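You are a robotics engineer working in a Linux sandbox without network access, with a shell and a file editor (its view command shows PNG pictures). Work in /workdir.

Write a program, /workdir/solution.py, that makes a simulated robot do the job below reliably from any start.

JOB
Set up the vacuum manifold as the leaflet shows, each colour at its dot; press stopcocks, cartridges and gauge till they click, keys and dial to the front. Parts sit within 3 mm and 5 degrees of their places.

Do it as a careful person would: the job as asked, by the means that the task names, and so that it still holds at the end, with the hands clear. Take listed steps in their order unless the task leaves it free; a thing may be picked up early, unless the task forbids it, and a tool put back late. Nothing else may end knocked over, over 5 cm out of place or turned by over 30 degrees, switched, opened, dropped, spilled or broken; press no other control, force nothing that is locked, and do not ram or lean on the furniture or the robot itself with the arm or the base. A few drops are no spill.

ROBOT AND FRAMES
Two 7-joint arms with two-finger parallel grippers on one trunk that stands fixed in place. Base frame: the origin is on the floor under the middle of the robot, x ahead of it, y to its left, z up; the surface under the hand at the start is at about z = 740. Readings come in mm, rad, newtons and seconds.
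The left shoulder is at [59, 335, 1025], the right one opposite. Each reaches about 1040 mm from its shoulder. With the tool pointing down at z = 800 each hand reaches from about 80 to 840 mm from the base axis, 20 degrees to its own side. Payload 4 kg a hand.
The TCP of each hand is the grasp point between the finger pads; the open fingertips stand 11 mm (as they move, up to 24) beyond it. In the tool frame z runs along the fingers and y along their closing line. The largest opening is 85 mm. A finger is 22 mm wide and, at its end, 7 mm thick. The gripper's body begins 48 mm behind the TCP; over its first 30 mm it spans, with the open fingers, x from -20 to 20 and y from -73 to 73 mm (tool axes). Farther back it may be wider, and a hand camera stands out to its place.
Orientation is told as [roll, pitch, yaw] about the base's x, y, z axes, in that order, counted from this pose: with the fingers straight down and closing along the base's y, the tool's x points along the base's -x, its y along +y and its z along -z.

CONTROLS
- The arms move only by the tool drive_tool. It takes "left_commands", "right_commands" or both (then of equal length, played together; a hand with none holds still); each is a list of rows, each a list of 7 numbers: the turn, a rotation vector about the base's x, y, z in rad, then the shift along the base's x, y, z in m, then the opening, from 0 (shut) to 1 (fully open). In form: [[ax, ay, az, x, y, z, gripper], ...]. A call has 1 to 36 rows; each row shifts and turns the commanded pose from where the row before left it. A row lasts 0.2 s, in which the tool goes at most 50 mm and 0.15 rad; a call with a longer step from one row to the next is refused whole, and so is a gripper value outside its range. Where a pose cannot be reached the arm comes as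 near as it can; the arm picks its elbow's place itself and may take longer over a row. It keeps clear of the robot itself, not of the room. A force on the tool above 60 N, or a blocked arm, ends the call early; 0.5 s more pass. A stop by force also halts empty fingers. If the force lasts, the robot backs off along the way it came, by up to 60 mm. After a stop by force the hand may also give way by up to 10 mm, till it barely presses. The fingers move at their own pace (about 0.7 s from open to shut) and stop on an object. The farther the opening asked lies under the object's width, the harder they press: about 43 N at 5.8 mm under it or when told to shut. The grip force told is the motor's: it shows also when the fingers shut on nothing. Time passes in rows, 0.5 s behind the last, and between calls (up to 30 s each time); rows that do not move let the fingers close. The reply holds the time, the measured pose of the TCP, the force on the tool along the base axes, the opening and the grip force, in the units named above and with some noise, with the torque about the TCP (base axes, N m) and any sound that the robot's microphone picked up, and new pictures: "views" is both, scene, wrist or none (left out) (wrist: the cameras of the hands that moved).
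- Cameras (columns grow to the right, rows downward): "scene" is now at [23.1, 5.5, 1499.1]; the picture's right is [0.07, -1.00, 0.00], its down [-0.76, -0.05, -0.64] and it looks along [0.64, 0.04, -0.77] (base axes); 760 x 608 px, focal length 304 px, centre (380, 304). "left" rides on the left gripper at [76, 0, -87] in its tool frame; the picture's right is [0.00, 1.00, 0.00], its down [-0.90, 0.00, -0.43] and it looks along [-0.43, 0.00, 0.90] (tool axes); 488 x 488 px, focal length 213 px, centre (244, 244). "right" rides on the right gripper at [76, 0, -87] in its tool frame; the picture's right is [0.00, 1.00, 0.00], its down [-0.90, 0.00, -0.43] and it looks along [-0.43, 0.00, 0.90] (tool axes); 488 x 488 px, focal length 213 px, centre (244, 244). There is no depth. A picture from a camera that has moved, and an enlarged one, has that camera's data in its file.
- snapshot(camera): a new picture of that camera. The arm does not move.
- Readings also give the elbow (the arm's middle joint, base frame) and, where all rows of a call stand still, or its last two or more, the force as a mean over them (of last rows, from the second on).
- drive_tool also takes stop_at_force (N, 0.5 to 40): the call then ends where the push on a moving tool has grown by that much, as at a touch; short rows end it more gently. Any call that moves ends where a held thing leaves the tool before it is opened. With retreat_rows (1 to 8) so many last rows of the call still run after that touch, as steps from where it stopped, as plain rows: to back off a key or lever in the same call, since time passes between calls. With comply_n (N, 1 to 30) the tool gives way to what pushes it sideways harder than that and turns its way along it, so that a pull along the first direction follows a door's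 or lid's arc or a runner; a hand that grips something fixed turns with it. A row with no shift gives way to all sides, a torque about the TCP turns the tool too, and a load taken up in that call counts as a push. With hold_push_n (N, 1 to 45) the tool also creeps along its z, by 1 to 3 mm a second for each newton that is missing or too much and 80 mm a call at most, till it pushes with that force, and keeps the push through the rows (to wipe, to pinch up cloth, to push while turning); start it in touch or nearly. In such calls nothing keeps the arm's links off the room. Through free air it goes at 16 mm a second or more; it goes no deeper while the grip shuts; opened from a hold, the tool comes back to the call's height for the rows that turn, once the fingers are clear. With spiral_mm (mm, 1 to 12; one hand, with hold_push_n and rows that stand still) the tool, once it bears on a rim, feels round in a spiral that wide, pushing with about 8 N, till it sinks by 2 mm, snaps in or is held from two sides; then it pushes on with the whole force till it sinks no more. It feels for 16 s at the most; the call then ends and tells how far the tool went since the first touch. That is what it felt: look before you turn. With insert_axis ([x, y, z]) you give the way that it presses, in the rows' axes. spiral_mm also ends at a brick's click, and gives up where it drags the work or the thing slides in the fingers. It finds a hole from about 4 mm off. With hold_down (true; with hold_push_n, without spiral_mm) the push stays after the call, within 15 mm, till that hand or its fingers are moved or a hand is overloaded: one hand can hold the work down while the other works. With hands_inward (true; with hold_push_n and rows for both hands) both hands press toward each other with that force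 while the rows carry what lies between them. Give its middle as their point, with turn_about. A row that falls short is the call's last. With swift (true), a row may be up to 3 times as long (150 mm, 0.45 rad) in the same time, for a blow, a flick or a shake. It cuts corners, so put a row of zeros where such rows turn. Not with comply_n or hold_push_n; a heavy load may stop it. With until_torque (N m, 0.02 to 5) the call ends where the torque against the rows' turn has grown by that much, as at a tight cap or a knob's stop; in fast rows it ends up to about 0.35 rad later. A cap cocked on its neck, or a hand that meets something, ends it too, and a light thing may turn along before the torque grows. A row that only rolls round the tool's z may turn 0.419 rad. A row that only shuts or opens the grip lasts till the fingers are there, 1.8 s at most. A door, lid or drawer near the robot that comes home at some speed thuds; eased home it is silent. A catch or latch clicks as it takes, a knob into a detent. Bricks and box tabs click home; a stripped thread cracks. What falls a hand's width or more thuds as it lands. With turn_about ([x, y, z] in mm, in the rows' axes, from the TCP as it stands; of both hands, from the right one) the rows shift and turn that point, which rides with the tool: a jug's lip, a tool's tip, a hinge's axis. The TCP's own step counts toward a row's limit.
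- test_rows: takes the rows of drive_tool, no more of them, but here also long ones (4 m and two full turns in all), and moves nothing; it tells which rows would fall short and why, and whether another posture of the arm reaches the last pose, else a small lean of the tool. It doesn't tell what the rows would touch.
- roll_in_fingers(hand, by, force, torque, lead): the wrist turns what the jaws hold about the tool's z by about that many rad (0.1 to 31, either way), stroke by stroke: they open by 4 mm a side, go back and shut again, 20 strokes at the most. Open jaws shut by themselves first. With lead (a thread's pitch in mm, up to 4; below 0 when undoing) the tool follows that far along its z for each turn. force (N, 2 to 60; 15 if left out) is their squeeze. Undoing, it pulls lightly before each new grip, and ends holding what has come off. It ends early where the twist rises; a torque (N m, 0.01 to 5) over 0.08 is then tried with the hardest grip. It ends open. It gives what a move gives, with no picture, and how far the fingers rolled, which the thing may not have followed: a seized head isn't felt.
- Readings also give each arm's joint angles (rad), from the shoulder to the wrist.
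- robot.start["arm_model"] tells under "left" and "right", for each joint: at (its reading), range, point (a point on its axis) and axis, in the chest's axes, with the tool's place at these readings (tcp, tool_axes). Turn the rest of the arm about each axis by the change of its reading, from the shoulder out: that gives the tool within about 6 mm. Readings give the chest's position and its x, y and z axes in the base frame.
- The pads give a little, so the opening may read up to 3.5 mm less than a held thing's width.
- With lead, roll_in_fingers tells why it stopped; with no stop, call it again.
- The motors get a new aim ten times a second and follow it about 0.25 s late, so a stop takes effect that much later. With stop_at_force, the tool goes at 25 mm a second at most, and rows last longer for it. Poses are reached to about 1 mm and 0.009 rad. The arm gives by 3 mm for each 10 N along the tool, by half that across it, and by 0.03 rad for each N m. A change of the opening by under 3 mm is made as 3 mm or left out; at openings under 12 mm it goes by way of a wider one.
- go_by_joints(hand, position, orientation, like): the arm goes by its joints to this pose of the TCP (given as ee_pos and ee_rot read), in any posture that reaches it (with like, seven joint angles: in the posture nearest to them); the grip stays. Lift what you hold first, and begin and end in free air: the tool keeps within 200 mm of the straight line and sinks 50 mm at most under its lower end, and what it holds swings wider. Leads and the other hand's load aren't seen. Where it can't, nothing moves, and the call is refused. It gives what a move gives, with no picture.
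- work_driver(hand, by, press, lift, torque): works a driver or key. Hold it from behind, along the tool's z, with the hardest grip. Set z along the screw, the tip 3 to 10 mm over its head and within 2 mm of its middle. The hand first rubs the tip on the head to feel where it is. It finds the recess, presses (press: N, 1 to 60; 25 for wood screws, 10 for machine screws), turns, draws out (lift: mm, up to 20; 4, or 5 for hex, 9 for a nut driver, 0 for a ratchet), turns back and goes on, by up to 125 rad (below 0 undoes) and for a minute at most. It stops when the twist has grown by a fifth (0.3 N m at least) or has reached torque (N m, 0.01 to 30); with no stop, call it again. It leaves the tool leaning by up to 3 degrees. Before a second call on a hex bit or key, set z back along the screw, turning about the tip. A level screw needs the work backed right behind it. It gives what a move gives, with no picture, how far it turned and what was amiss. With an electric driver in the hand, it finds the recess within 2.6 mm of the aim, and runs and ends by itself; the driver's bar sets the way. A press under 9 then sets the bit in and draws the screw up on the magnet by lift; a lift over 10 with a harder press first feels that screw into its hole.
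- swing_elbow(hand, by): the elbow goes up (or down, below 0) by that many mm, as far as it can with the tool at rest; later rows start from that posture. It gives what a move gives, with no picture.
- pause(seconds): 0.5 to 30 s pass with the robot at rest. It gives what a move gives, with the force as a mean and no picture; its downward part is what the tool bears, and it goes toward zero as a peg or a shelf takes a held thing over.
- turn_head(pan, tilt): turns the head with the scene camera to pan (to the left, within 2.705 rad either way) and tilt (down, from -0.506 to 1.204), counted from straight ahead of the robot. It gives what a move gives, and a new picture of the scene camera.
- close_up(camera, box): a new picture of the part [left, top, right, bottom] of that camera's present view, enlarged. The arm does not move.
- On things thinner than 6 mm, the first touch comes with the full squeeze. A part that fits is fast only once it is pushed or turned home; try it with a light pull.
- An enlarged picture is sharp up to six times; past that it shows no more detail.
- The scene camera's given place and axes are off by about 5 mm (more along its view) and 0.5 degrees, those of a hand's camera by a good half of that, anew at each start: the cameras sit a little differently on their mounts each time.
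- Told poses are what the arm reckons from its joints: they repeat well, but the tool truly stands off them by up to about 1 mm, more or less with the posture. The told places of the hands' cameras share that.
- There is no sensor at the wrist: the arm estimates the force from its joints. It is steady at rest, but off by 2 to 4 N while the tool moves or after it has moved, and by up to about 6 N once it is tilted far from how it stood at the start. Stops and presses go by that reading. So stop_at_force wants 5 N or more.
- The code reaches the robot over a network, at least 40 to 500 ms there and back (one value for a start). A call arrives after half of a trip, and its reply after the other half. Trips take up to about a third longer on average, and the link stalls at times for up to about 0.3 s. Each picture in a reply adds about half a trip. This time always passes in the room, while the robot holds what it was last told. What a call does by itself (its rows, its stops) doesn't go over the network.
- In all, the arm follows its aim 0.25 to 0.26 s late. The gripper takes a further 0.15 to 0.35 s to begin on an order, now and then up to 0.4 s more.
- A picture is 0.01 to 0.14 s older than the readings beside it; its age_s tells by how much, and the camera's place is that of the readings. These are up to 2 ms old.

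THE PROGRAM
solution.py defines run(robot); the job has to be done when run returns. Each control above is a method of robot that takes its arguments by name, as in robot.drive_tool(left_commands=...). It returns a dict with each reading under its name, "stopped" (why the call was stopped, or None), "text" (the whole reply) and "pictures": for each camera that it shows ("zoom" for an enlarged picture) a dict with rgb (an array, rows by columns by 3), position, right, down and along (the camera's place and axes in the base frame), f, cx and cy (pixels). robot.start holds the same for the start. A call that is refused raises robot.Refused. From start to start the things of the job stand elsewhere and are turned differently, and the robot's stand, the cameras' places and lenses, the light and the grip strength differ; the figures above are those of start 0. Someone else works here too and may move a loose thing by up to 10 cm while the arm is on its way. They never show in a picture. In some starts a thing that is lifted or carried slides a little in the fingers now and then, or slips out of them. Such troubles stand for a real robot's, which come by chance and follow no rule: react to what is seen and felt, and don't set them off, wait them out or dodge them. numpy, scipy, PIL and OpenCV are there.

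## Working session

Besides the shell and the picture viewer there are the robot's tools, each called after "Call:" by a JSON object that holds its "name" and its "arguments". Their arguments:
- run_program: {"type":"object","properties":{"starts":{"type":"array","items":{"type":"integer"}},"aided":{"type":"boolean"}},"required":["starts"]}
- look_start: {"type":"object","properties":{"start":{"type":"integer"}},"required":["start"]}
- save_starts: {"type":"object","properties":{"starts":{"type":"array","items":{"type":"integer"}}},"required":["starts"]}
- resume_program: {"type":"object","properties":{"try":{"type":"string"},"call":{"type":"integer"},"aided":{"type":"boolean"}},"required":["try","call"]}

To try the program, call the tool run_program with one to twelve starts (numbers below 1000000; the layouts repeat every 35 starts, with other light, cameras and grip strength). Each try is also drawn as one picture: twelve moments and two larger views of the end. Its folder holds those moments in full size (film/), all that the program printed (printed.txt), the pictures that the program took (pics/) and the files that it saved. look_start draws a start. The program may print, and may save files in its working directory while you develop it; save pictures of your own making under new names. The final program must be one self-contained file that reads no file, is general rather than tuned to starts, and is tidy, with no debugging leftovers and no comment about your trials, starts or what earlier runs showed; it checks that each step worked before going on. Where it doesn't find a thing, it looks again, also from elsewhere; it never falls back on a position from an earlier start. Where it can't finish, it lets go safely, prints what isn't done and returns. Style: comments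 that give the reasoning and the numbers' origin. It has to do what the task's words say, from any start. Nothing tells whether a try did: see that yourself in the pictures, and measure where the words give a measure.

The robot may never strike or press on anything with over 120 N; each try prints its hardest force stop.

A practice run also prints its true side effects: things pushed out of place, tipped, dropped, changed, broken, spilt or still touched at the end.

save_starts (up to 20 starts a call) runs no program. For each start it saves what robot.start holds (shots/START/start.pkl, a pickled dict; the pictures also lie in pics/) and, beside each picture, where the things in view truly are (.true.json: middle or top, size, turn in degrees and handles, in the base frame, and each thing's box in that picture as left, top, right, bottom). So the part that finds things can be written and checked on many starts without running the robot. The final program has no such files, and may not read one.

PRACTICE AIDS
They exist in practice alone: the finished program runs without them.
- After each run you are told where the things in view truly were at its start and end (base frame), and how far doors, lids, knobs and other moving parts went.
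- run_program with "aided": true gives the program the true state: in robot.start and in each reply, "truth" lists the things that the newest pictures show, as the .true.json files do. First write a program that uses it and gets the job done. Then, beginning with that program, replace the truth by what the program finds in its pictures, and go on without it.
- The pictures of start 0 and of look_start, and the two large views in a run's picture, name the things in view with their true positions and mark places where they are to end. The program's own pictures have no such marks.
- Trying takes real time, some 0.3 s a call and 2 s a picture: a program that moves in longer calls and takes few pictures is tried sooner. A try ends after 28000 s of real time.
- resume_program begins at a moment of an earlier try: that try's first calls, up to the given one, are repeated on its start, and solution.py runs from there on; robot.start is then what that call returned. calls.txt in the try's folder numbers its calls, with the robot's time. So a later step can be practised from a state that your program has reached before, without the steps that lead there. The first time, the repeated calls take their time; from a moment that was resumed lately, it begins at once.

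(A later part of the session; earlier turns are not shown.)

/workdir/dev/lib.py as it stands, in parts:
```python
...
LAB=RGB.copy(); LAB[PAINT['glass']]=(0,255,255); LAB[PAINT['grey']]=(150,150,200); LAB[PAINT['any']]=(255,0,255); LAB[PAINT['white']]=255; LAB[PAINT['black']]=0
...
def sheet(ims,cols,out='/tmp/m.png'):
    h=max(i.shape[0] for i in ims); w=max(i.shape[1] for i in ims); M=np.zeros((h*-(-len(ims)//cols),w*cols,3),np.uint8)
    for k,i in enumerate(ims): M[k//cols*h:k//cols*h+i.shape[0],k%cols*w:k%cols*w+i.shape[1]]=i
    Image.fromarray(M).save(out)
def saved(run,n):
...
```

```bash
cd /workdir; cat src/f_room.py
```

```text
# ---------------------------------------------------------------------- room

# A thing counts as found from this colour score and this share of its edges on. Right matches
# come to about twice as much; wrong ones fail at least one of the two.
SURE_SCORE, SURE_EDGES = 0.2, 0.45


def level(at, slide=6, turn=5):
    """The freedom of something that stands at a known height."""
    return freedom(at, [slide * X, slide * Y], [rad(turn) * Z])


class Room:
    """Knows where everything is, keeps that up to date, and moves the hands through it."""

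    def __init__(self, link):
        self.link = link
        self.hands = [Hand(link, side) for side in ('left', 'right')]
        self.camera = Camera(shift=6, turn=0.5)
        self.base, self.plate = Thing('base', base_shape()), Thing('plate', plate_shape())
        self.chamber, self.gauge = Thing('chamber', chamber_shape()), Thing('gauge', gauge_shape())
        self.leaflet = Thing('leaflet', leaflet_shape())
        self.racks = [Thing('rack', rack_shape(length)) for length in (273, 242)]
        self.vials, self.stopcocks, self.cartridges = (
            [Thing(kind, shape(colour), colour) for colour in COLOURS] for kind, shape in (
                ('vial', vial_shape), ('stopcock', stopcock_shape), ('cartridge', cartridge_shape)))
        # In the order in which they are looked for: what is found can't be taken for the rest.
        self.things = [self.base, self.plate, self.leaflet, *self.racks, self.gauge,
                       *self.stopcocks, *self.cartridges, self.chamber, *self.vials]

    # ---- the model

    def solids(self, without=()):
        return union(t.placed for t in self.things if t.at is not None and t not in without)

    def stack(self, thing):
        """The thing with all that stands in it."""
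        return [t for t in self.things if t.rests_on(thing) and t.at is not None]

    def move(self, thing, to):
        change = to @ inv(thing.at)
        for member in self.stack(thing):
            member.at = change @ member.at

    def whole(self, thing):
        """A stand-in that has the shape of the thing's whole stack."""
        shape = union(t.shape.moved(inv(thing.at) @ t.at) for t in self.stack(thing))
        stand_in = Thing(thing.kind, shape, thing.colour, thing.at)
        stand_in.host = thing.host
        return stand_in

    def heights(self, hand, without=()):
        other = self.hands[hand is self.hands[0]]
        return Heights(self.solids([hand.load, *without]) + other.shape.moved(other.rest),
                       self.leaflet)

    # ---- moving

    def clear_height(self, hand, heights, tools, *openings):
        """How far the hand with its load has to rise from these poses to pass over everything."""
        points = np.vstack(hand_skin(round(hand.width), *openings))
        if hand.load:
            points = np.vstack([points, carry(hand.hold, hand.load.shape.skin(6))])
        return heights.lift(carry(tools, points), 15) + 15

    def travel(self, hand, goal, opening=None):
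        """Goes straight up, across at a clear height and straight down."""
        other = self.hands[hand is self.hands[0]]
        if goal is not hand.rest and norm(origin(other.at) - origin(other.rest)) > 20:
            self.travel(other, other.rest)
        way = between(hand.shoulder, hand.at, goal)
        opening = opening or hand.opening
        lift = self.clear_height(hand, self.heights(hand), way, opening or round(hand.width))
        cruise = np.max((way[:, 2, 3] + lift)[lift > 0], initial=0)
        if cruise > 1150:
            raise Trouble(f'there is no way for the {hand.side} hand')
        way[:, 2, 3] = np.maximum(way[:, 2, 3], cruise)
        # The arm rounds corners off, so it waits a row at each.
        step = 30 if hand.load else 45
        rows = hand.rows([hand.at, way[0], way[0]], step)
        hand.opening = opening
        stopped = hand.drive(rows + hand.rows([*way, way[-1], goal], step))
        if stopped or norm(origin(hand.at) - origin(goal)) > 10:
            raise Trouble(f'the {hand.side} hand did not get there ({stopped})')
        hand.raise_elbow()

    def park(self):
        for hand in sorted(self.hands, key=lambda h: -norm(origin(h.at) - origin(h.rest))):
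            if norm(origin(hand.at) - origin(hand.rest)) > 20:
                self.travel(hand, hand.rest)

    # ---- looking

    def view(self, hand, points=None):
        picture = hand.picture(points)
        return View(picture, hand.camera, hand.shape.moved(hand.at)).balance(self.solids())

    def overview(self):
        """The table as the head sees it, enlarged four times, put together from six tiles."""
        self.park()
        tiles = [[self.link('close_up', camera='scene', box=[u, v, u + 190, v + 152])['pictures']['zoom']
                  for u in (95, 285, 475)] for v in (140, 292)]
        picture = dict(tiles[0][0], rgb=np.vstack([np.hstack([t['rgb'] for t in row]) for row in tiles]))
        blind = union(hand.shape.moved(hand.at) for hand in self.hands)
        return View(picture, self.camera, blind).balance(self.solids())

    def viewpoint(self, hand, thing, attitudes):
        """(cost, tool pose) for a good look at a thing: near, in the clear part of the picture,
        and from about 35 degrees off the vertical, since a vial's band shows only from the side."""
        middle, reach = thing.middle, 140 + 0.4 * thing.size
        spots = np.vstack([grid(middle + height * Z, 150, 50) for height in (60, 100, 140, 180)])
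        tools = (pose(spots)[:, None] @ attitudes).reshape(-1, 4, 4)
        eyes = tools @ hand.eye
        sight = middle - origin(eyes)
        right, down, along = (dot(sight, eyes[:, :3, i]) for i in range(3))
        slant = np.arccos(-unit(sight)[:, 2])
        along = np.maximum(along, 1)
        cost = (strain(hand.shoulder, tools) + ((norm(sight) - reach) / 50) ** 2
                + ((slant - rad(35)) / rad(12)) ** 2
                + (right / along / 0.4) ** 2 + ((down / along + 0.2) / 0.25) ** 2)
        heights, skin = self.heights(hand), thing.placed.skin(thing.size / 8)
        others = self.solids(self.stack(thing))
        best = np.inf, None
        for i in np.argsort(cost)[:80]:
            if cost[i] >= best[0]:
                break
            if self.clear_height(hand, heights, tools[i], hand.FULL_WIDTH) <= 0:
                rays = skin - origin(eyes[i])
                hidden = others.cast(origin(eyes[i]), unit(rays))[0] < norm(rays) - 3
                best = min(best, (cost[i] + 8 * hidden.mean(), tools[i]), key=lambda b: b[0])
        return best

    def look_at(self, thing, hand=None, twists=(-60, 0, 60)):
        """Takes a hand to where it sees the thing well; gives that hand."""
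        options = []
        for hand in [hand] if hand else self.hands:
            outward = spin(np.arctan2(*(thing.middle - hand.shoulder)[1::-1]))
            attitudes = np.array([outward @ spin(rad(lean), Y) @ spin(rad(180 + twist)) @ DOWN
                                  for lean in (15, 0, -15, -30, -45) for twist in twists])
            options.append((*self.viewpoint(hand, thing, attitudes), hand))
        _, tool, hand = min(options, key=lambda option: option[0])
        if tool is None:
            raise Trouble(f'there is no view of the {thing.name}')
        self.travel(hand, tool)
        return hand

    def measure(self, view, thing, motions, reach=3):
        """Fits the thing to a view from up to `reach` mm off; tells whether that worked."""
        trial = Thing(thing.kind, thing.shape, thing.colour, thing.at)
        span = int(np.clip(reach * view.scale(thing.middle), 4, 30))
        share = fit([view], {trial: motions}, self.solids([thing]),
                    spans=(span, span, max(span // 2, 4), 4, 3))[trial]
        if share > SURE_EDGES:
            self.move(thing, trial.at)
        return share > SURE_EDGES

    def spot(self, view, thing, stances, places, step):
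        """Searches by colours, then fits the edges; tells whether the thing was found."""
        before = thing.at
        labels = view.unexplained(self.solids(self.stack(thing)))
        score, at = search(view, labels, thing if before is None else self.whole(thing),
                           stances, places, step)
        if score < SURE_SCORE:
            return False
        if before is None:
            thing.at = at
        self.move(thing, at)
        if self.measure(view, thing, level(at), reach=2 + thing.size / 30):
            return True
        if before is None:
            thing.at = None
        else:
            self.move(thing, before)
        return False

    def track(self, view, thing, radius):
        """Looks for a thing within this distance of where it was."""
        step = 2 if radius < 40 else 4
        turned = radius >= 40 and (thing.kind not in ROUND or tilt(thing.at) > 0.5)
        return self.spot(view, thing, spin(circle(60 if turned else 1)) @ attitude(thing.at),
                         grid(origin(thing.at), radius, step), step)

    def review(self, view):
        """Follows whatever this view shows to have been moved; tells whether there was any."""
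        moved = False
        for thing in self.things:
            if thing.at is None or thing.host or any(thing is hand.load for hand in self.hands):
                continue
            if not view.shows(thing):
                continue
            labels = view.unexplained(self.solids(self.stack(thing)))
            score, _ = matches(view, labels, self.whole(thing), [attitude(thing.at)],
                               grid(origin(thing.at), 6, 1.5))[0]
            if score < -0.2:
                moved = True
                if not self.track(view, thing, 120):
                    self.lose(thing)
        return moved

    def lose(self, thing):
        """Forgets where a thing is, but not where the things in it are relative to it."""
        self.move(thing, pose((0, 0, -1000)))

    def is_lost(self, thing):
        return thing.at is None or thing.at[2, 3] < 0

    def find(self, view, thing):
        """Looks all over the table for a thing that stands on it."""
        step = 3 if thing.size < 100 else 6
        places = grid(np.append(WORK_AREA.mean(0), TABLE_Z), 700, step)
        stances = spin(np.zeros(1) if thing.kind in ROUND else circle(60))
        if thing is self.leaflet:
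            places, stances = places + 200 * X, spin(rad(np.arange(-120, -59, 3)))
        places = places[(in_work_area(places) | (thing is self.leaflet))
                        & view.inside(view.pixel(places))]
        if thing is not self.leaflet and not self.is_lost(self.leaflet):
            free = Heights(self.solids(), self.leaflet).lift(places[:, None], 2) < 1
            places = places[free]
        return len(places) > 0 and self.spot(view, thing, stances, places, step)

    def fill_rack(self, view, rack, parts):
        """Tells which of these parts is in which of the rack's slots, by their colours."""
        slots = pose(np.outer(SLOTS[parts[0].kind], X) + (RACK_TOP - ENTRY[parts[0].kind]) * Z)
        labels = view.unexplained(self.solids([rack, *parts]))
        for part in parts:
            part.host = rack
        scores = np.array([[matches(view, labels, part, [attitude(rack.at)], grid(origin(at), 5, 1), 1)[0][0]
                            for at in rack.at @ slots] for part in parts])
        for i, k in zip(*linear_sum_assignment(-scores)):
            if scores[i, k] > SURE_SCORE:
                parts[i].at, parts[i].home = rack.at @ slots[k], Seat(rack, slots[k], turns=24)

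    def take_stock(self, view):
        """Looks in this view for all that is not known."""
        for thing in self.things:
            if thing is self.racks[0] and self.gauge.home is None:
                # The long rack is told from the short one, and end from end, by its gauge.
                seat = pose((*SLOTS['gauge'], 0, RACK_TOP - ENTRY['gauge']))
                pair = Thing('rack', thing.shape + self.gauge.shape.moved(seat))
                thing.at = pair.at if self.find(view, pair) else None
            elif thing.kind in PUSH_FITS and thing.home is None:
                rack = self.racks[thing.kind == 'cartridge']
                if thing.at is None and not self.is_lost(rack):
                    self.fill_rack(view, rack, [t for t in self.things
                                                if t.kind == thing.kind and t.home is None])
            elif self.is_lost(thing) and thing.host is None:
                self.find(view, thing)

    def missing(self):
        return [thing for thing in self.things if self.is_lost(thing)]

    def survey(self):
        """Finds all that is not known: with the head, then from the hands. Gives the head's view."""
        overview = self.overview()
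        self.review(overview)
        self.take_stock(overview)
        for x, y in ((480, 420), (740, 420), (740, 150), (480, 150), (480, -180), (740, -180)):
            if not self.missing():
                break
            hand = self.look_at(Thing('table', rod(130, (0, 1), 'any'), at=pose((x, y, TABLE_Z))))
            self.take_stock(self.view(hand))
        if self.missing():
            raise Trouble('not found: ' + ', '.join(thing.name for thing in self.missing()))
        return overview

    def calibrate(self, overview):
        """Works out how the three cameras sit. Seen with a hand turned three ways, the base
        seems to wander by that camera's offset; the fit stops that. Tells whether it worked."""
        views, seen = [overview], []
        for hand, twist in itertools.product(self.hands, (-75, 0, 75)):
            self.look_at(self.base, hand, [twist])
            views.append(self.view(hand, self.base.placed.corners().reshape(-1, 3)))
            before = self.base.at
            if not self.track(views[-1], self.base, 30):
                return False
            if not seen:
                # Most of the head camera's error shows as one shift of the whole table.
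                shift, self.base.at = pose(origin(self.base.at) - origin(before)), before
                self.camera.mount = inv(overview.told) @ shift @ overview.at
                for thing in self.things:
                    thing.at = shift @ thing.at
            seen.append(origin(self.base.at))
        if np.ptp(seen, axis=0).max() > 15:
            return False
        marks = {thing: Thing(thing.kind, thing.shape, at=thing.at)
                 for thing in (self.base, self.plate, *self.racks)}
        shares = fit(views, {mark: level(mark.at) for mark in marks.values()}, self.solids(marks),
                     [self.camera] + [hand.camera for hand in self.hands], spans=(14, 10, 6, 4, 3))
        for thing, mark in marks.items():
            self.move(thing, mark.at)
        for thing in (self.leaflet, self.chamber, *self.vials):
            self.track(overview, thing, 10)
        return shares[marks[self.base]] > SURE_EDGES
```

```bash
cd /workdir; cat src/g_job.py dev/debug.py dev/build.sh dev/lg.sh dev/lib.py dev/ov.py
```

```text
# ----------------------------------------------------------------------- job

ATTEMPTS = 6        # for each part


class Job:
    def __init__(self, robot):
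        self.link = Link(robot)
        self.room = room = Room(self.link)
        # The leaflet's steps 2 to 7. Step 1 only shows the base, which stays where it stands.
        self.steps = [
            {t: Seat(room.base, pose((STATION[t.colour], 0, 21)), turns=24) for t in room.vials},
            {room.chamber: Seat(room.base, pose((0, 0, 14)), turns=2)},
            {room.plate: Seat(room.chamber, pose((0, 0, 65)))},
            {t: Seat(room.plate, pose((STATION[t.colour], 0, 19)), clicks=True) for t in room.stopcocks},
            {room.gauge: Seat(room.plate, pose((GAUGE_STATION, 0, 19.5)), clicks=True)},
            {t: Seat(host, pose((0, 0, 25)), turns=24, clicks=True)
             for t, host in zip(room.cartridges, room.stopcocks)}]
        self.done = []

    def prepare(self):
        room = self.room
        for hand in room.hands:
            hand.unwind()
        for hand in room.hands:
            hand.drive(hand.rows(between(hand.shoulder, hand.at, hand.rest)))
            hand.raise_elbow()
        self.link('turn_head', pan=0.14, tilt=0.9)      # to the middle of the work area
        for _ in range(3):
            if room.calibrate(room.survey()):
                return
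            room.lose(room.base)
        raise Trouble('the cameras do not agree on where the base is')

    # ---- choosing

    def choose(self, thing, goals, penalty=0):
        room = self.room
        return min((best_plan(hand, room.heights(hand, [thing]), thing.at, goals, grasps(thing), penalty)
                    for hand in room.hands), key=lambda plan: plan.cost)

    def stopovers(self, thing, seat):
        """Places to set a part down and take it anew, and what the second leg would cost."""
        room = self.room
        if thing.home:
            slots = {t.home for t in room.things if t.kind == thing.kind
                     and (t is thing or t.host is not t.home.host)}
            seats = [Seat(slot.host, slot.local @ spin(a)) for slot in slots for a in circle(12)]
        else:
            # Between the things that stand on it there is sure to be table.
            hull = cv2.convexHull(room.solids().corners()[..., :2].reshape(-1, 2).astype(np.float32))
            spots = [p for p in grid(origin(room.base.at), 400, 50)
                     if cv2.pointPolygonTest(hull, tuple(p[:2]), True) > thing.size / 4]
            poses = (pose(spots)[:, None] @ spin(circle(1 if thing.kind in ROUND else 8))).reshape(-1, 4, 4)
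            heights = room.heights(room.hands[0], [thing])
            seats = [Seat(None, at) for at in
                     poses[heights.lift(carry(poses, thing.shape.skin(15)), 25) < 1]]
        tools, _, costs = upright_grasps(thing.kind)
        starts = np.array([s.at for s in seats]).reshape(-1, 1, 4, 4)
        onward = np.min([(costs + strain(h.shoulder, starts @ tools)
                          + strain(h.shoulder, seat.poses[:, None] @ tools).min(0)).min(1)
                         for h in room.hands], 0)
        return seats, onward

    def plan(self, thing, seat):
        """A plan and the seat that it leads to: the part's own, or else a stopover."""
        direct = self.choose(thing, seat.poses)
        if direct.cost > 7:
            seats, onward = self.stopovers(thing, seat)
            relay = self.choose(thing, np.array([s.at for s in seats]).reshape(-1, 4, 4), onward + 3)
            if relay.cost < direct.cost:
                return relay, seats[relay.goal]
        if np.isinf(direct.cost):
            raise Trouble(f'there is no way to take the {thing.name}')
        return direct, seat

    # ---- taking

    def pick(self, thing, seat):
        """Takes the part up; gives the hand and the seat that it is bound for."""
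        room = self.room
        plan, _ = self.plan(thing, seat)
        _, tool = room.viewpoint(plan.hand, thing, attitude(thing.at @ plan.grasp)[None])
        if tool is None:
            room.look_at(thing, plan.hand)
        else:
            room.travel(plan.hand, tool, plan.width + SLACK)
        self.refresh(plan.hand, thing)
        plan, seat = self.plan(thing, seat)
        hand, heights = plan.hand, room.heights(plan.hand)
        tool = thing.at @ plan.grasp
        above = heights.lift(carry(tool, np.vstack(hand_skin(plan.width, plan.width + SLACK))), 8) + 12
        room.travel(hand, raised(tool, above), plan.width + SLACK)
        # A last look, from where the arm's own error is nearly that of the grasp.
        view = room.view(hand, self.around(thing))
        if view.shows(thing) and not room.track(view, thing, 6):
            raise Trouble(f'the {thing.name} is not where it was')
        tool = thing.at @ plan.grasp
        hand.settle(raised(tool, above))
        if hand.shift((origin(tool) - origin(hand.at)) * Z, 5, stop_at_force=10):
            hand.shift(above * Z)
            raise Trouble(f'the fingers met something over the {thing.name}')
        hand.settle(tool, tries=2)
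        hand.grip(0)
        if abs(hand.width - plan.width + 0.5) > 3:
            width = hand.width
            hand.grip(max(width, plan.width) + SLACK)
            hand.shift(above * Z, 20)
            raise Trouble(f'the fingers shut to {width} mm, which is not the {thing.name}')
        # The fingers have centred the part; its height is still that of its seat.
        hold = inv(hand.at) @ thing.at
        pinch = origin(hold @ plan.grasp)
        thing.at = hand.at @ pose(-pinch[1] * Y) @ hold
        room.measure(room.view(hand, self.around(thing)), thing, level(thing.at, 1, 4))
        hand.load, hand.hold, thing.host = thing, inv(hand.at) @ thing.at, None
        hand.shift((ENTRY[thing.kind] + 5) * Z, 6)
        return hand, seat

    def around(self, *things):
        """Points that frame these things with some room to spare."""
        return np.vstack([thing.middle + (thing.size / 2 + 15) * np.vstack([np.eye(3), -np.eye(3)])
                          for thing in things])

    def refresh(self, hand, thing):
        """Measures a thing from where the hand is, and checks on all else in view."""
        room = self.room
        view = room.view(hand)
        room.review(view)
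        if room.missing() or not (room.track(view, thing, 12) or (
                room.track(view, thing.root, 120) and room.track(view, thing, 12))):
            if not room.missing():
                room.lose(thing.root)
            raise Trouble(f'something near the {thing.name} has been moved')

    # ---- putting

    def sight(self, hand, seat):
        """Measures the part in the hand and its seat in one picture, so that the camera's error
        drops out of the difference."""
        room, thing = self.room, hand.load
        mark = Thing('seat', rod(30, (0, 1), 'any'), at=raised(seat.at, ENTRY[thing.kind]))
        view = room.view(hand, self.around(thing, mark))
        frame = seat.host if seat.host not in (room.chamber, *room.stopcocks) else seat.host.host
        if frame and not room.measure(view, frame, level(frame.at, 3, 2), reach=5):
            self.refresh(hand, frame)
        axes = hand.at[:3, :3].T
        pinch = carry(hand.at, (0, 0, 12))
        motions = freedom(thing.at, [0.5 * axes[1], 0.5 * np.cross(axes[1], Z), 0.3 * Z],
                          [rad(0.5) * axes[1], rad(3) * Z], about=pinch)
        if not room.measure(view, thing, motions, reach=2):
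            raise Trouble(f'the {thing.name} does not show between the fingers')
        hand.hold = inv(hand.at) @ thing.at

    def approach(self, hand, seat):
        """Brings the part to 4 mm over its seat's mouth, looking twice on the way."""
        room, thing = self.room, hand.load
        for _ in range(3):
            option = inv(hand.hold)[None], [round(hand.width)], np.zeros(1)
            plan = best_plan(hand, room.heights(hand), None, seat.poses, option)
            if np.isinf(plan.cost):
                raise Trouble(f'the {thing.name} does not go to its place held like this')
            goal = seat.poses[plan.goal]
            above = room.clear_height(hand, room.heights(hand), goal @ plan.grasp)
            room.travel(hand, raised(goal @ plan.grasp, above))
            self.sight(hand, seat)
            if norm(origin(seat.at) - origin(goal)) < 8:
                break
        else:
            raise Trouble(f'the place of the {thing.name} keeps moving')
        entry = ENTRY[thing.kind] if seat.host else 0
        hand.settle(raised(seat.nearest(thing.at) @ inv(hand.hold), above), tries=2)
        if hand.shift((entry + 4 - above) * Z, 5, stop_at_force=10):
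            hand.shift(20 * Z)
            raise Trouble(f'the {thing.name} met something on its way down')
        self.sight(hand, seat)

    def enter(self, hand, seat):
        """Lowers the part into its seat. Where it meets the rim, it tries in rings around.
        Gives the force that was read before the touch."""
        thing = hand.load
        entry = ENTRY[thing.kind] if seat.host else 0
        tool = seat.nearest(thing.at) @ inv(hand.hold)
        rings = [r * spin(circle(count))[:, :3, 0] for r, count in ((0, 1), (1.2, 6), (2.4, 10))]
        for offset in np.vstack(rings):
            hand.settle(raised(pose(offset) @ tool, entry + 3))
            free = hand.force
            # Aimed 5 mm too deep, the soft arm bears on the seat, or on the rim, with a few newtons.
            sunk = hand.at[2, 3] - tool[2, 3] + 5
            hand.shift(-sunk * Z, 2, stop_at_force=8)
            if hand.at[2, 3] - tool[2, 3] < max(2.5, entry / 2 - 0.5):
                return free
            hand.unload(free)
            hand.shift((tool[2, 3] + entry + 3 - hand.at[2, 3]) * Z, 10)
        raise Trouble(f'the {thing.name} does not go in')

    def press(self, hand, free, most):
        """Pushes down by about 4 N at a time till something clicks; tells whether it did."""
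        clicks, start = self.link.clicks, hand.at[2, 3]
        for _ in range(25):
            push = hand.force - free
            if push[2] > most or hand.at[2, 3] < start - 4:
                break
            # The arm swerves under load; easing that off keeps the push straight.
            hand.shift(np.append(0.2 * push[:2], -3), 3)
            if self.link.clicks > clicks:
                break
        hand.unload(free)
        return self.link.clicks > clicks

    def place(self, hand, seat):
        """Puts the part in and lets go; tells whether it clicked."""
        thing, clicks = hand.load, self.link.clicks
        self.approach(hand, seat)
        free = self.enter(hand, seat)
        if seat.clicks and self.link.clicks == clicks:
            self.press(hand, free, 50)
        hand.unload(free)
        hand.load, thing.host, thing.at = None, seat.host, seat.nearest(thing.at)
        if thing.kind == 'chamber' and seat.host:
            thing.at = seat.at      # it is the same both ways round; the plate's seat is not
        hand.grip(hand.width + SLACK)
        hand.shift(max(self.room.clear_height(hand, self.room.heights(hand), hand.at), 10) * Z, 12)
        return self.link.clicks > clicks

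    def check(self, hand, thing, seat):
        """Measures how the part sits; the job allows 3 mm and 5 degrees."""
        room = self.room
        view = room.view(room.look_at(thing, hand), self.around(thing))
        frame = seat.host if seat.host not in (room.chamber, *room.stopcocks) else seat.host.host
        room.measure(view, frame, level(frame.at, 3, 2), reach=5)
        loose = freedom(thing.at, [0.5 * X, 0.5 * Y, 3 * Z], rad([2 * X, 2 * Y, 5 * Z]))
        if not room.measure(view, thing, loose, reach=4):
            raise Trouble(f'the {thing.name} does not show in its place')
        error = inv(seat.nearest(thing.at)) @ thing.at
        turn = tilt(error) if thing.kind in ROUND else norm(rotvec(error))
        print(thing.name, origin(error).round(1), np.degrees(rotvec(error)).round(1), np.degrees(turn).round(1))
        thing.at = seat.nearest(thing.at)

    def install(self, thing, seat):
        room = self.room
        for _ in range(ATTEMPTS):
            try:
                if room.missing():
                    room.survey()
                hand = next((h for h in room.hands if h.load is thing), None)
                if hand is None:
                    hand, bound = self.pick(thing, seat)
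                clicked = self.place(hand, bound)
                if bound is seat:
                    print(thing.name, 'clicked', clicked)
                    self.check(hand, thing, seat)
                    return
            except Trouble as trouble:
                print(trouble)
        raise Trouble(f'gave up on the {thing.name}')

    def work(self):
        self.prepare()
        for step in self.steps:
            # Within a step the order is free: the easiest part first makes room for the others.
            while todo := [thing for thing in step if thing not in self.done]:
                thing = min(todo, key=lambda t: self.choose(t, step[t].poses).cost)
                self.install(thing, step[thing])
                self.done.append(thing)


def run(robot):
    job = Job(robot)
    try:
        job.work()
    except Trouble as trouble:
        print(trouble)
    job.room.park()


# ---- development hooks
import pickle, time, os, traceback
np.set_printoptions(precision=2, suppress=True, linewidth=220)
_log = open('log.txt', 'w', buffering=1)
_n = [0]
def L(*a): print(*a, file=_log)
_print = print
def print(*a, **k):
    _print(*a, **k)
    if 'file' not in k: _print('>>>', *a, file=_log)
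_call = Link.__call__
def _logged(self, control, **k):
    _n[0] += 1
    r = _call(self, control, **k)
    side = k.get('hand') or ('left' if 'left_commands' in k else 'right' if 'right_commands' in k else None)
    if side:
        rows = np.array(k.get(side + '_commands', [[0] * 7]))
        extra = [l for l in r['text'].split('\n') if l and not l.startswith(('left', 'right', 'chest', 'head', 'clock'))]
        L(_n[0], f"t{r['clock']:.0f}", side[0], control[:5], len(rows), (rows[:, 3:6].sum(0) * 1000).round(1), 'at', r[side + '_ee_pos'], 'F', r[side + '_contact_force'], 'w', r[side + '_grip_width'], r[side + '_grip_force'], *( ['q', r[side + '_joint angles']] if len(rows) > 12 else []), *extra)
    else: L(_n[0], control, k)
    return r
Link.__call__ = _logged
_fit = fit
os.makedirs('ov', exist_ok=True)
_k = [0]
def fit(views, loose, others, cameras=(), **k):
    before = {t: t.at for t in loose}
    q = _fit(views, loose, others, cameras, **k)
    for t in loose:
        L('   fit', t.name, f'q{q[t]:.2f}', 'd', origin(t.at) - origin(before[t]), np.degrees(rotvec(t.at @ inv(before[t]))).round(1), 'at', origin(t.at).round(1), np.degrees(heading(t.at)).round(1))
    for c in cameras: L('   mount', origin(c.mount), np.degrees(rotvec(c.mount)))
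    if len(views) == 1:
        v = views[0]
        if not hasattr(v, 'canvas'): v.canvas = np.clip(v.rgb[..., ::-1], 0, 255).astype(np.uint8).copy(); v.number = _n[0]
        for t in loose:
            P, _, _ = edges(v, t, others, 3)
            for p in v.pixel(P): cv2.circle(v.canvas, tuple(np.round(p).astype(int).tolist()), 1, (255, 0, 255) if q[t] > SURE_EDGES else (0, 0, 255), -1)
        cv2.imwrite(f'ov/{v.number:03d}.jpg', v.canvas)
    return q
_vinit, _balance, _rinit = View.__init__, View.balance, Room.__init__
_room = []
def _ri(self, link): _rinit(self, link); _room.append(self)
def _vi(self, picture, camera, blind): _vinit(self, picture, camera, blind); self.picture = picture
def _bal(self, scene):
    _balance(self, scene)
    self.canvas = np.clip(self.rgb[..., ::-1], 0, 255).astype(np.uint8).copy(); self.number = _n[0]
    cv2.imwrite(f'ov/{self.number:03d}.jpg', self.canvas)
    room = _room[0]
    pickle.dump(dict(picture=dict(self.picture, rgb=cv2.imencode('.jpg', self.picture['rgb'], [cv2.IMWRITE_JPEG_QUALITY, 97, cv2.IMWRITE_JPEG_SAMPLING_FACTOR, cv2.IMWRITE_JPEG_SAMPLING_FACTOR_444])[1]), mount=self.camera.mount, gain=self.camera.gain, blind=self.blind.fields(),
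                     things=[(t.at, room.things.index(t.host) if t.host else None) for t in room.things], tools=[h.at for h in room.hands]), open(f'ov/{self.number:03d}.pkl', 'wb'))
    return self
View.__init__, View.balance, Room.__init__ = _vi, _bal, _ri
_search = search
def search(view, labels, thing, stances, places, step):
    s, at = _search(view, labels, thing, stances, places, step)
    L('   search', thing.name, len(places), f'{s:.2f}', origin(at).round(1))
    return s, at
def _wrap(cls, name):
    f = getattr(cls, name)
    def g(self, *a, **k):
        L(f'== {name}', *[x.name if isinstance(x, Thing) else x.side for x in a if isinstance(x, (Thing, Hand))], f'cpu{time.process_time():.0f}')
        r = f(self, *a, **k)
        if name == 'plan': L('   plan', r[0].hand.side, f'cost {r[0].cost:.1f} width {r[0].width} lean {np.degrees(tilt(r[0].grasp @ DOWN)):.0f}', 'direct' if r[1] is a[1] else 'relay')
        return r
    setattr(cls, name, g)
for _c, _names in ((Job, 'install pick plan approach enter press check'), (Room, 'survey calibrate')):
    for _name in _names.split(): _wrap(_c, _name)
_run = run
def run(robot):
    try: _run(robot)
    except Exception: print(traceback.format_exc())
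#!/bin/bash
# usage: build.sh [extra files appended]
cd /workdir; cat src/*.py "$@" > solution.py; python3 -m py_compile solution.py && wc -l solution.py; rm -rf __pycache__
#!/bin/bash
# lg.sh run from to : log between two call numbers
awk -v a=$2 -v b=$3 '/^[0-9]+ /{n=$1} n>=a && n<=b' /workdir/runs/$1*/log.txt | grep -v "'camera': 'scene'" | sed -E "s/ q \[[^]]*\]//; s/\{'camera': //; s/  +/ /g; s/\[ /[/g; s/ \]/]/g; s/, /,/g; s/the commanded pose is now the measured one//" | cut -c1-170
import sys,glob
sys.path.insert(0,'/workdir/dev')
for f in sorted(glob.glob('/workdir/src/*.py')): exec(compile(open(f).read(),f,'exec'))
from PIL import Image
np.set_printoptions(precision=2,suppress=True,linewidth=200)
def toolpose(r,h): return pose(r[h+'_ee_pos'],Rotation.from_euler('xyz',r[h+'_ee_rot']).as_rotvec())@spin(np.pi,Y)
def handshape(r,h): w=r[h+'_grip_width']; return (fingers_shape(w)+wrist_shape(w)).moved(toolpose(r,h))
LAB=RGB.copy(); LAB[PAINT['glass']]=(0,255,255); LAB[PAINT['grey']]=(150,150,200); LAB[PAINT['any']]=(255,0,255); LAB[PAINT['white']]=255; LAB[PAINT['black']]=0
def drawn(view,things,scale=1,others=None):
    im=cv2.resize(np.clip(view.rgb,0,255).astype(np.uint8),None,fx=scale,fy=scale,interpolation=cv2.INTER_CUBIC)
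    for t in things:
        if t.at is None: continue
        rest=union([view.blind]+[u.placed for u in things if u is not t and u.at is not None])
        P,_,_=edges(view,t,rest,3)
        for p in view.pixel(P): cv2.circle(im,tuple(np.round((p+.5)*scale-.5).astype(int)),1,(255,0,255),-1)
    return im
def sheet(ims,cols,out='/tmp/m.png'):
    h=max(i.shape[0] for i in ims); w=max(i.shape[1] for i in ims); M=np.zeros((h*-(-len(ims)//cols),w*cols,3),np.uint8)
    for k,i in enumerate(ims): M[k//cols*h:k//cols*h+i.shape[0],k%cols*w:k%cols*w+i.shape[1]]=i
    Image.fromarray(M).save(out)
def saved(run,n):
    "the view and the room as they were at call n of a run"
    import pickle
    d=pickle.load(open(glob.glob(f'/workdir/runs/{run}*/ov/{n:03d}.pkl')[0],'rb'))
    class Rb: Refused=Exception; start=pickle.load(open('/workdir/shots/0/start.pkl','rb'))
    room=Room(Link(Rb)); cam=Camera(3,.3); cam.mount,cam.gain=d['mount'],d['gain']
    for t,(at,h) in zip(room.things,d['things']): t.at=at; t.host=None if h is None else room.things[h]
    room.tools=d['tools']; room.by={t.name:t for t in room.things}
    return View(dict(d['picture'],rgb=cv2.imdecode(d['picture']['rgb'],1)),cam,Shape(*d['blind'])).balance(room.solids()),room
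import sys,glob
sys.path.insert(0,'/workdir/dev')
from mont import mont
import os
if os.path.exists("/tmp/m.png"): os.remove("/tmp/m.png")
d=glob.glob(f'/workdir/runs/{sys.argv[1]}*')[0]
fs=[(glob.glob(f'{d}/ov/{int(n):03d}.jpg')+glob.glob(f'{d}/pics/{int(n):03d}_*.png'))[0] for n in sys.argv[2:]]
mont(fs,'/tmp/m.png',min(4,len(fs)),488)
```

View /workdir/start0/pics/000_scene.png

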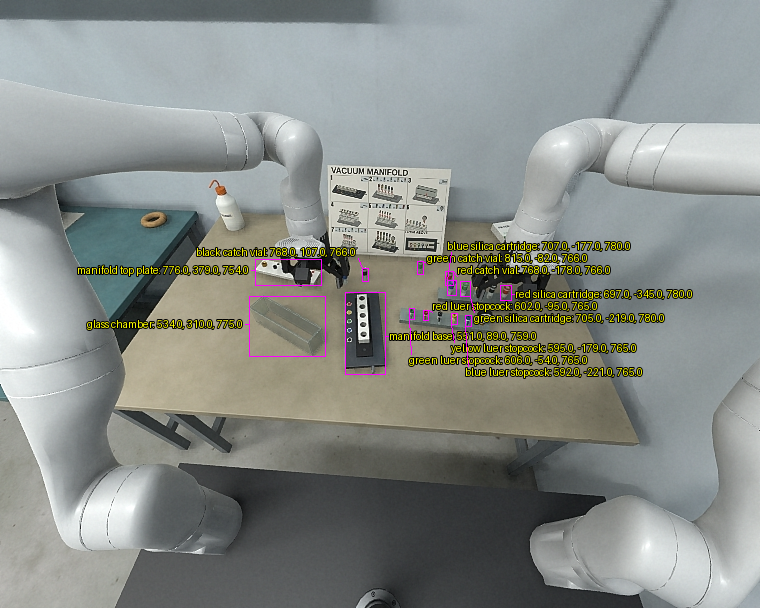

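```bash
cd /workdir; ls runs; ls runs/014*; ls runs/014*/ov | tr '\n' ' ' | head -c 1500; echo; dev/lg.sh 014 20 62 | head -90
```

```text
002_start0
003_start0
004_start0
005_start0
006_start0
007_start0
008_start0
009_start0
010_start0
011_start3
012_start1
012_start12
012_start14
012_start18
012_start2
012_start5
012_start9
013_start0
014_start0
calls.txt
film
film.png
log.txt
ov
pics
printed.txt
solution.py
011.jpg 011.pkl 013.jpg 013.pkl 015.jpg 015.pkl 017.jpg 017.pkl 020.jpg 020.pkl 022.jpg 022.pkl 025.jpg 025.pkl 028.jpg 028.pkl 030.jpg 030.pkl 033.jpg 033.pkl 036.jpg 036.pkl 039.jpg 039.pkl 044.jpg 044.pkl 046.jpg 046.pkl 053.jpg 053.pkl 055.jpg 055.pkl 057.jpg 057.pkl 059.jpg 059.pkl 061.jpg 061.pkl 068.jpg 068.pkl 071.jpg 071.pkl 074.jpg 074.pkl 082.jpg 082.pkl 084.jpg 084.pkl 086.jpg 086.pkl 093.jpg 093.pkl 096.jpg 096.pkl 099.jpg 099.pkl 106.jpg 106.pkl 109.jpg 109.pkl 111.jpg 111.pkl 117.jpg 117.pkl 120.jpg 120.pkl 123.jpg 123.pkl 131.jpg 131.pkl 134.jpg 134.pkl 141.jpg 141.pkl 143.jpg 143.pkl 150.jpg 150.pkl 152.jpg 152.pkl 159.jpg 159.pkl 161.jpg 161.pkl 163.jpg 163.pkl 166.jpg 166.pkl 169.jpg 169.pkl 172.jpg 172.pkl 177.jpg 177.pkl 180.jpg 180.pkl 182.jpg 182.pkl 189.jpg 189.pkl 193.jpg 193.pkl 197.jpg 197.pkl 203.jpg 203.pkl 206.jpg 206.pkl 208.jpg 208.pkl 212.jpg 212.pkl 216.jpg 216.pkl 220.jpg 220.pkl 228.jpg 228.pkl 230.jpg 230.pkl 232.jpg 232.pkl 238.jpg 238.pkl 241.jpg 241.pkl 244.jpg 244.pkl 250.jpg 250.pkl 252.jpg 252.pkl 254.jpg 254.pkl 260.jpg 260.pkl 263.jpg 263.pkl 266.jpg 266.pkl 273.jpg 273.pkl 275.jpg 275.pkl 277.jpg 277.pkl 281.jpg 281.pkl 284.jpg 284.pkl 285.jpg 285.pkl 292.jpg 292.pkl 294.jpg 294.pkl 295.jpg 295.pkl 302.jpg 302.pkl 304.jpg 304.pkl 305.jpg 305.pkl 312.jpg 312.pkl 314.jpg 314.pkl 315.jpg 315.pkl 322.jpg 322.pkl 325.jpg 325.pkl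 326.jpg 326.pkl 
20 close_up 'right','box': [95,65,334,304]}
 search base 777 0.52 [563.9 90.9 740.]
 fit base q0.85 d [-0.95 -0.04 0.] [0. 0. -0.2] at [562.9 90.8 740.] -171.6
21 t65 r drive 18 [-1.2 103.2 -0.5] at [502.7,138.8,900.3] F [-0.9,0.6,0.7] w 85.1 0.0
22 close_up 'right','box': [193,30,466,303]}
 search base 777 0.61 [561.9 90.8 740.]
 fit base q0.98 d [0.6 0.02 0.] [0. 0. -0.1] at [562.5 90.8 740.] -171.7
23 t69 r drive 18 [-50.1 -99.4 -0.8] at [452.2,39.8,898.3] F [-0.4,-1.6,0.8] w 85.1 0.0
24 t71 r swing 1 [0 0 0] at [452.2,40.0,898.2] F [-1.5,-1.8,0.4] w 85.1 0.0
25 close_up 'right','box': [178,91,402,315]}
 search base 777 0.68 [561.5 90.8 740.]
 fit base q0.98 d [-0.33 -0.42 0.] [0. 0. -0.] at [561.2 90.4 740.] -171.7
 fit base q0.82 d [0.39 -0.83 0.] [0. 0. -0.2] at [561.6 89.6 740.] -171.9
 fit plate q0.98 d [6.12 1.47 0.] [0. 0. -0.4] at [779. 378.5 740.] 76.5
 fit rack q0.80 d [2.72 3.57 0.] [0. 0. -0.5] at [602.7 -155.9 740.] -95.0
 fit rack q0.93 d [2.52 2.67 0.] [0. 0. -0.3] at [702.5 -263.7 740.] 86.3
 mount [2.65 1.53 5.03] [0.27 0.07 0.2]
 mount [-2.25 0.78 -2.83] [-0.16 -0.27 0.11]
 mount [1.18 0.13 2.] [-0.03 -0.11 0.35]
 search leaflet 89 0.71 [897.7 42. 740.]
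 fit leaflet q0.97 d [4.82 0.47 0.] [0. 0. -0.3] at [902.5 42.5 740.] -90.4
 search chamber 89 0.85 [536.9 310.1 740.]
 fit chamber q0.91 d [-1.96 -0.21 0.] [0. 0. -0.3] at [534.9 309.9 740.] -118.4
 search red vial 89 0.69 [768.6 -179.5 740.]
 fit red vial q0.86 d [-0.15 -0.68 0.] [0. 0. -0.1] at [768.5 -180.2 740.] -0.4
 search yellow vial 89 0.67 [846.8 215.2 740.]
 fit yellow vial q0.94 d [0.4 0.29 0.] [0. 0. -5.9] at [847.2 215.5 740.] 1.9
 search green vial 89 0.76 [814.8 -83.2 740.]
 fit green vial q0.86 d [1.35 -0.16 0.] [0. 0. -4.9] at [816.1 -83.4 740.] -11.1
 search blue vial 89 0.46 [744.7 171. 740.]
 fit blue vial q0.83 d [2.7 0.63 0.] [0. 0. 7.4] at [747.4 171.6 740.] 14.6
 search black vial 89 0.72 [769.3 105.9 740.]
 fit black vial q0.91 d [0.36 -0.38 0.] [0. 0. 7.4] at [769.6 105.5 740.] -0.0
== install blue vial cpu18
== pick blue vial cpu18
== plan blue vial cpu18
 plan left cost 0.2 width 17.3 lean 15 direct
26 t79 r drive 25 [-32.2 -370. 101.8] at [421.0,-330.2,999.7] F [0.1,-0.4,1.2] w 85.1 0.1
27 t84 l drive 19 [367.7 -287.7 -174.1] at [746.7,271.1,825.8] F [1.1,1.0,0.6] w 25.3 0.0
28 snapshot 'left'}
 search blue vial 121 0.54 [745.4 172.6 740.]
 fit blue vial q0.85 d [0.71 -1.08 0.] [0. 0. 6.] at [746.1 171.5 740.] 20.6
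== plan blue vial cpu18
 plan left cost 0.2 width 17.3 lean 15 direct
29 t86 l drive 7 [-3. -97.6 4.6] at [743.8,173.1,830.5] F [1.7,1.0,0.4] w 25.3 0.0
30 close_up 'left','box': [167,179,329,341]}
31 t88 l drive 8 [0. 0. -36.1] at [743.7,173.5,794.3] F [1.6,0.6,0.9] w 25.3 0.2
32 t90 l drive 1 [0. 0. 0.] at [744.7,173.6,794.4] F [1.8,0.8,1.1] w 17.6 42.1
33 close_up 'left','box': [169,194,331,356]}
 fit blue vial q0.65 d [0.8 -0.21 0.] [0. -0. 3.6] at [747.4 171.8 740.] 24.2
34 t91 l drive 4 [0. 0. 23.] at [744.2,173.9,818.6] F [1.2,2.2,1.3] w 17.6 43.0
== approach left cpu18
35 t94 l drive 14 [-196.9 -83.1 29.9] at [547.3,91.2,847.8] F [2.0,0.9,0.8] w 17.6 43.3
36 close_up 'left','box': [166,188,328,350]}
 fit base q0.88 d [-0.6 -0.98 0.] [0. 0. 0.2] at [561. 88.6 740.] -171.8
 fit blue vial q0.51 d [-0.28 0.38 0.3] [0.6 0. 3.7] at [547.5 88.4 793.7] -18.3
37 t96 l drive 1 [-0.1 -1.3 0.3] at [547.7,90.1,848.2] F [2.4,1.8,0.8] w 17.6 42.5
38 t97 l drive 3 [0. 0. -11.] at [546.8,89.9,836.1] F [1.8,2.9,1.8] w 17.6 42.7
39 close_up 'left','box': [167,189,329,351]}
 fit base q0.84 d [0.11 -0.16 0.] [0. 0. 0.] at [561.1 88.4 740.] -171.7
 fit blue vial q0.56 d [0.35 -0.07 -0.01] [0. 0. -0.] at [547.1 86.5 782.] -21.7
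== enter left cpu19
40 t101 l drive 14 [0. 0. -26.] at [547.3,89.6,815.6] F [1.9,2.1,1.2] w 17.6 42.8 stopped in row 14 (left hand): the force on the tool changed by as much as was asked; th
41 t102 l drive 1 [0. 0. 0.] at [547.3,89.6,815.5] F [2.0,2.0,0.6] w 25.6 0.1
42 t103 l drive 4 [0. 0. 38.6] at [547.1,89.5,854.6] F [-0.4,0.2,0.5] w 25.6 0.0
>>> blue vial clicked False
== check left blue vial cpu19
43 t110 l drive 28 [0.3 -53.1 -7.6] at [547.5,36.5,845.9] F [2.6,2.4,0.7] w 25.6 0.0
44 close_up 'left','box': [127,117,289,279]}
 fit base q0.75 d [-0.43 0.72 0.] [0. 0. -0.] at [560.7 89.2 740.] -171.7
 fit blue vial q0.43 d [0.58 0. -0.39] [-0.2 -0.1 -6.3] at [547.6 87.2 760.6] -28.0
>>> the blue vial does not show in its place
== pick blue vial cpu19
== plan blue vial cpu19
 plan left cost 0.0 width 17.3 lean 0 direct
45 t117 l drive 31 [49.5 50.7 1.1] at [597.1,87.2,847.8] F [2.0,-0.4,0.0] w 25.6 0.0
46 snapshot 'left'}
 search blue vial 121 0.26 [551. 87.2 761.]
 fit blue vial q0.44 d [-2.26 -0.27 0.] [0. 0. 1.1] at [548.8 86.9 761.] -20.7
 search base 3081 0.06 [559.7 89.2 740.]
>>> something near the blue vial has been moved
== survey cpu20
47 t124 l drive 30 [-217.1 472.8 152.2] at [380.0,560.0,1001.3] F [1.3,0.8,-0.5] w 25.6 0.0
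 search base 18489 0.59 [563. 89. 740.]
 fit base q0.94 d [-1.45 0.56 0.] [0. 0. -0.9] at [561.5 89.6 740.] -171.9
== pick blue vial cpu23
== plan blue vial cpu23
 plan left cost 0.0 width 17.3 lean 0 direct
54 t134 l drive 28 [217.9 -472.4 -154.3] at [598.0,87.6,847.1] F [1.2,1.9,-0.6] w 25.6 0.1
55 snapshot 'left'}
```

```bash
cd /workdir; cat > /tmp/a.py <<'E'
exec(open('/workdir/dev/lib.py').read())
ims=[]
for n in (30,39,44,46,277,285):
    v,room=saved('014',n)
    ims.append(cv2.resize(np.clip(v.rgb,0,255).astype(np.uint8),(488,488)))
    ims.append(cv2.resize(LAB[v.labels].astype(np.uint8),(488,488),interpolation=cv2.INTER_NEAREST))
sheet(ims,4)
E
python3 /tmp/a.py; dev/lg.sh 014 262 296 | head -70
```

```text
262 t445 l drive 16 [28.1 -216. 75.9] at [560.6,89.5,891.9] F [1.6,1.7,-3.6] w 57.9 42.1
263 close_up 'left','box': [0,0,488,488]}
 fit base q0.63 d [0.13 0.34 0.] [0. 0. 0.1] at [560.9 89.5 740.] -171.8
 fit chamber q0.58 d [0.74 0.19 0.02] [0.1 -0.4 -0.] at [561.6 88.8 827.1] -171.8
264 t446 l drive 1 [-0. 0.4 0.9] at [560.3,90.3,892.5] F [2.1,0.6,-4.2] w 57.9 42.3
265 t449 l drive 13 [0. 0. -63.] at [560.8,89.7,830.9] F [0.9,1.8,-2.9] w 57.9 42.3
266 close_up 'left','box': [0,0,488,488]}
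 fit base q0.73 d [-0.43 -0.65 0.] [0. 0. -0.] at [560.5 88.8 740.] -171.8
 fit chamber q0.61 d [0.69 0.09 0.08] [-0. 0. 0.] at [561.9 89.6 766.2] -171.7
== enter left cpu42
267 t451 l drive 1 [-1.4 -0.5 -2.2] at [559.7,89.9,828.4] F [0.7,1.7,-3.8] w 57.9 42.4
268 t452 l drive 1 [-0.3 -0.7 0.3] at [558.9,88.9,829.3] F [0.8,2.0,-3.6] w 57.9 42.2
269 t454 l drive 8 [0. 0. -15.6] at [557.5,88.4,818.7] F [-1.0,1.9,-1.5] w 57.9 42.1 stopped in row 8 (left hand): the force on the tool changed by as much as was asked; 
270 t455 l drive 1 [0. 0. 0.] at [559.5,88.9,818.9] F [0.8,1.1,1.0] w 66.6 0.0
271 t456 l drive 4 [0. 0. 37.7] at [559.3,88.9,856.3] F [1.2,2.1,-0.1] w 66.6 0.0
>>> chamber clicked False
== check left chamber cpu42
272 t459 l drive 11 [1.2 -0.1 32.7] at [560.8,88.6,889.7] F [1.5,1.4,0.1] w 66.6 0.1
273 close_up 'left','box': [106,19,440,353]}
 fit base q0.71 d [0.55 0.11 0.] [0. 0. 0.1] at [561.1 88.9 740.] -171.7
 fit chamber q0.69 d [0.8 0.35 0.56] [1.1 0. -0.3] at [561.9 89.3 754.6] -172.0
>>> chamber [-0.8 -0.2 0.6] [-1.1 0.1 -0.3] 1.1
== install plate cpu42
== pick plate cpu42
== plan plate cpu42
 plan left cost 1.7 width 58 lean 15 direct
274 t465 l drive 22 [168.2 289.9 4.3] at [728.4,378.9,892.7] F [1.9,1.1,-0.3] w 66.6 0.0
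275 snapshot 'left'}
 search plate 121 0.49 [778. 376.5 740.]
 fit plate q0.97 d [-1.42 0.57 0.] [0. 0. 0.1] at [776.6 377.1 740.] 76.6
== plan plate cpu42
 plan left cost 1.6 width 58 lean 15 direct
276 t467 l drive 8 [47.8 -3.6 -102.] at [776.2,375.1,791.1] F [1.5,1.4,-0.3] w 66.6 0.0
277 close_up 'left','box': [0,0,488,488]}
 search plate 29 0.52 [775.6 377.1 740.]
 fit plate q0.92 d [0.74 -0.08 0.] [0. 0. -0.1] at [776.3 377. 740.] 76.6
278 t469 l drive 5 [0. 0. -22.6] at [776.6,374.8,768.3] F [1.9,1.5,1.3] w 66.6 0.1
279 t470 l drive 1 [-0.7 0.4 0.2] at [775.5,375.7,768.5] F [2.7,1.9,1.0] w 66.6 0.1
280 t472 l drive 1 [0. 0. 0.] at [775.5,375.2,768.3] F [3.6,1.3,1.1] w 57.9 42.2
281 close_up 'left','box': [0,0,488,488]}
 fit plate q0.90 d [0.41 0.06 0.] [0. 0. 0.4] at [776.4 377.2 740.] 77.0
282 t473 l drive 2 [0. 0. 10.] at [775.5,375.3,778.8] F [2.8,0.4,-1.4] w 57.9 42.5
== approach left cpu43
283 t480 l drive 30 [-212.3 -286.4 88.5] at [562.8,88.9,867.1] F [1.2,2.7,-1.9] w 57.9 42.6
284 close_up 'left','box': [0,0,488,488]}
 fit base q0.00 d [0. 0. 0.] [0. 0. 0.] at [561.1 88.9 740.] -171.7
285 snapshot 'left'}
 search base 121 0.01 [565.1 86.9 740.]
 search base 3081 0.04 [511.1 65.9 740.]
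>>> something near the base has been moved
== survey cpu44
286 t489 l drive 34 [-182.8 471.1 132.9] at [380.5,559.9,998.8] F [1.4,0.9,-0.7] w 57.9 42.4
 search base 18712 0.43 [562. 90. 740.]
 fit base q0.92 d [-0.38 -0.44 0.] [0. 0. 0.6] at [561.6 89.6 740.] -171.9
== approach left cpu48
293 t500 l drive 34 [183.3 -470.4 -131.5] at [563.9,90.0,867.0] F [1.7,-0.1,-2.6] w 57.9 42.5
294 close_up 'left','box': [0,0,488,488]}
 fit base q0.00 d [0. 0. 0.] [0. 0. -0.] at [561.6 89.6 740.] -171.9
295 snapshot 'left'}
 search base 121 0.03 [556.6 101.6 740.]
 search base 3081 0.05 [531.6 81.6 740.]
>>> something near the base has been moved
== survey cpu49
296 t509 l drive 34 [-183.9 470. 133.] at [380.5,559.3,999.0] F [1.9,2.5,-0.6] w 57.9 42.4
```

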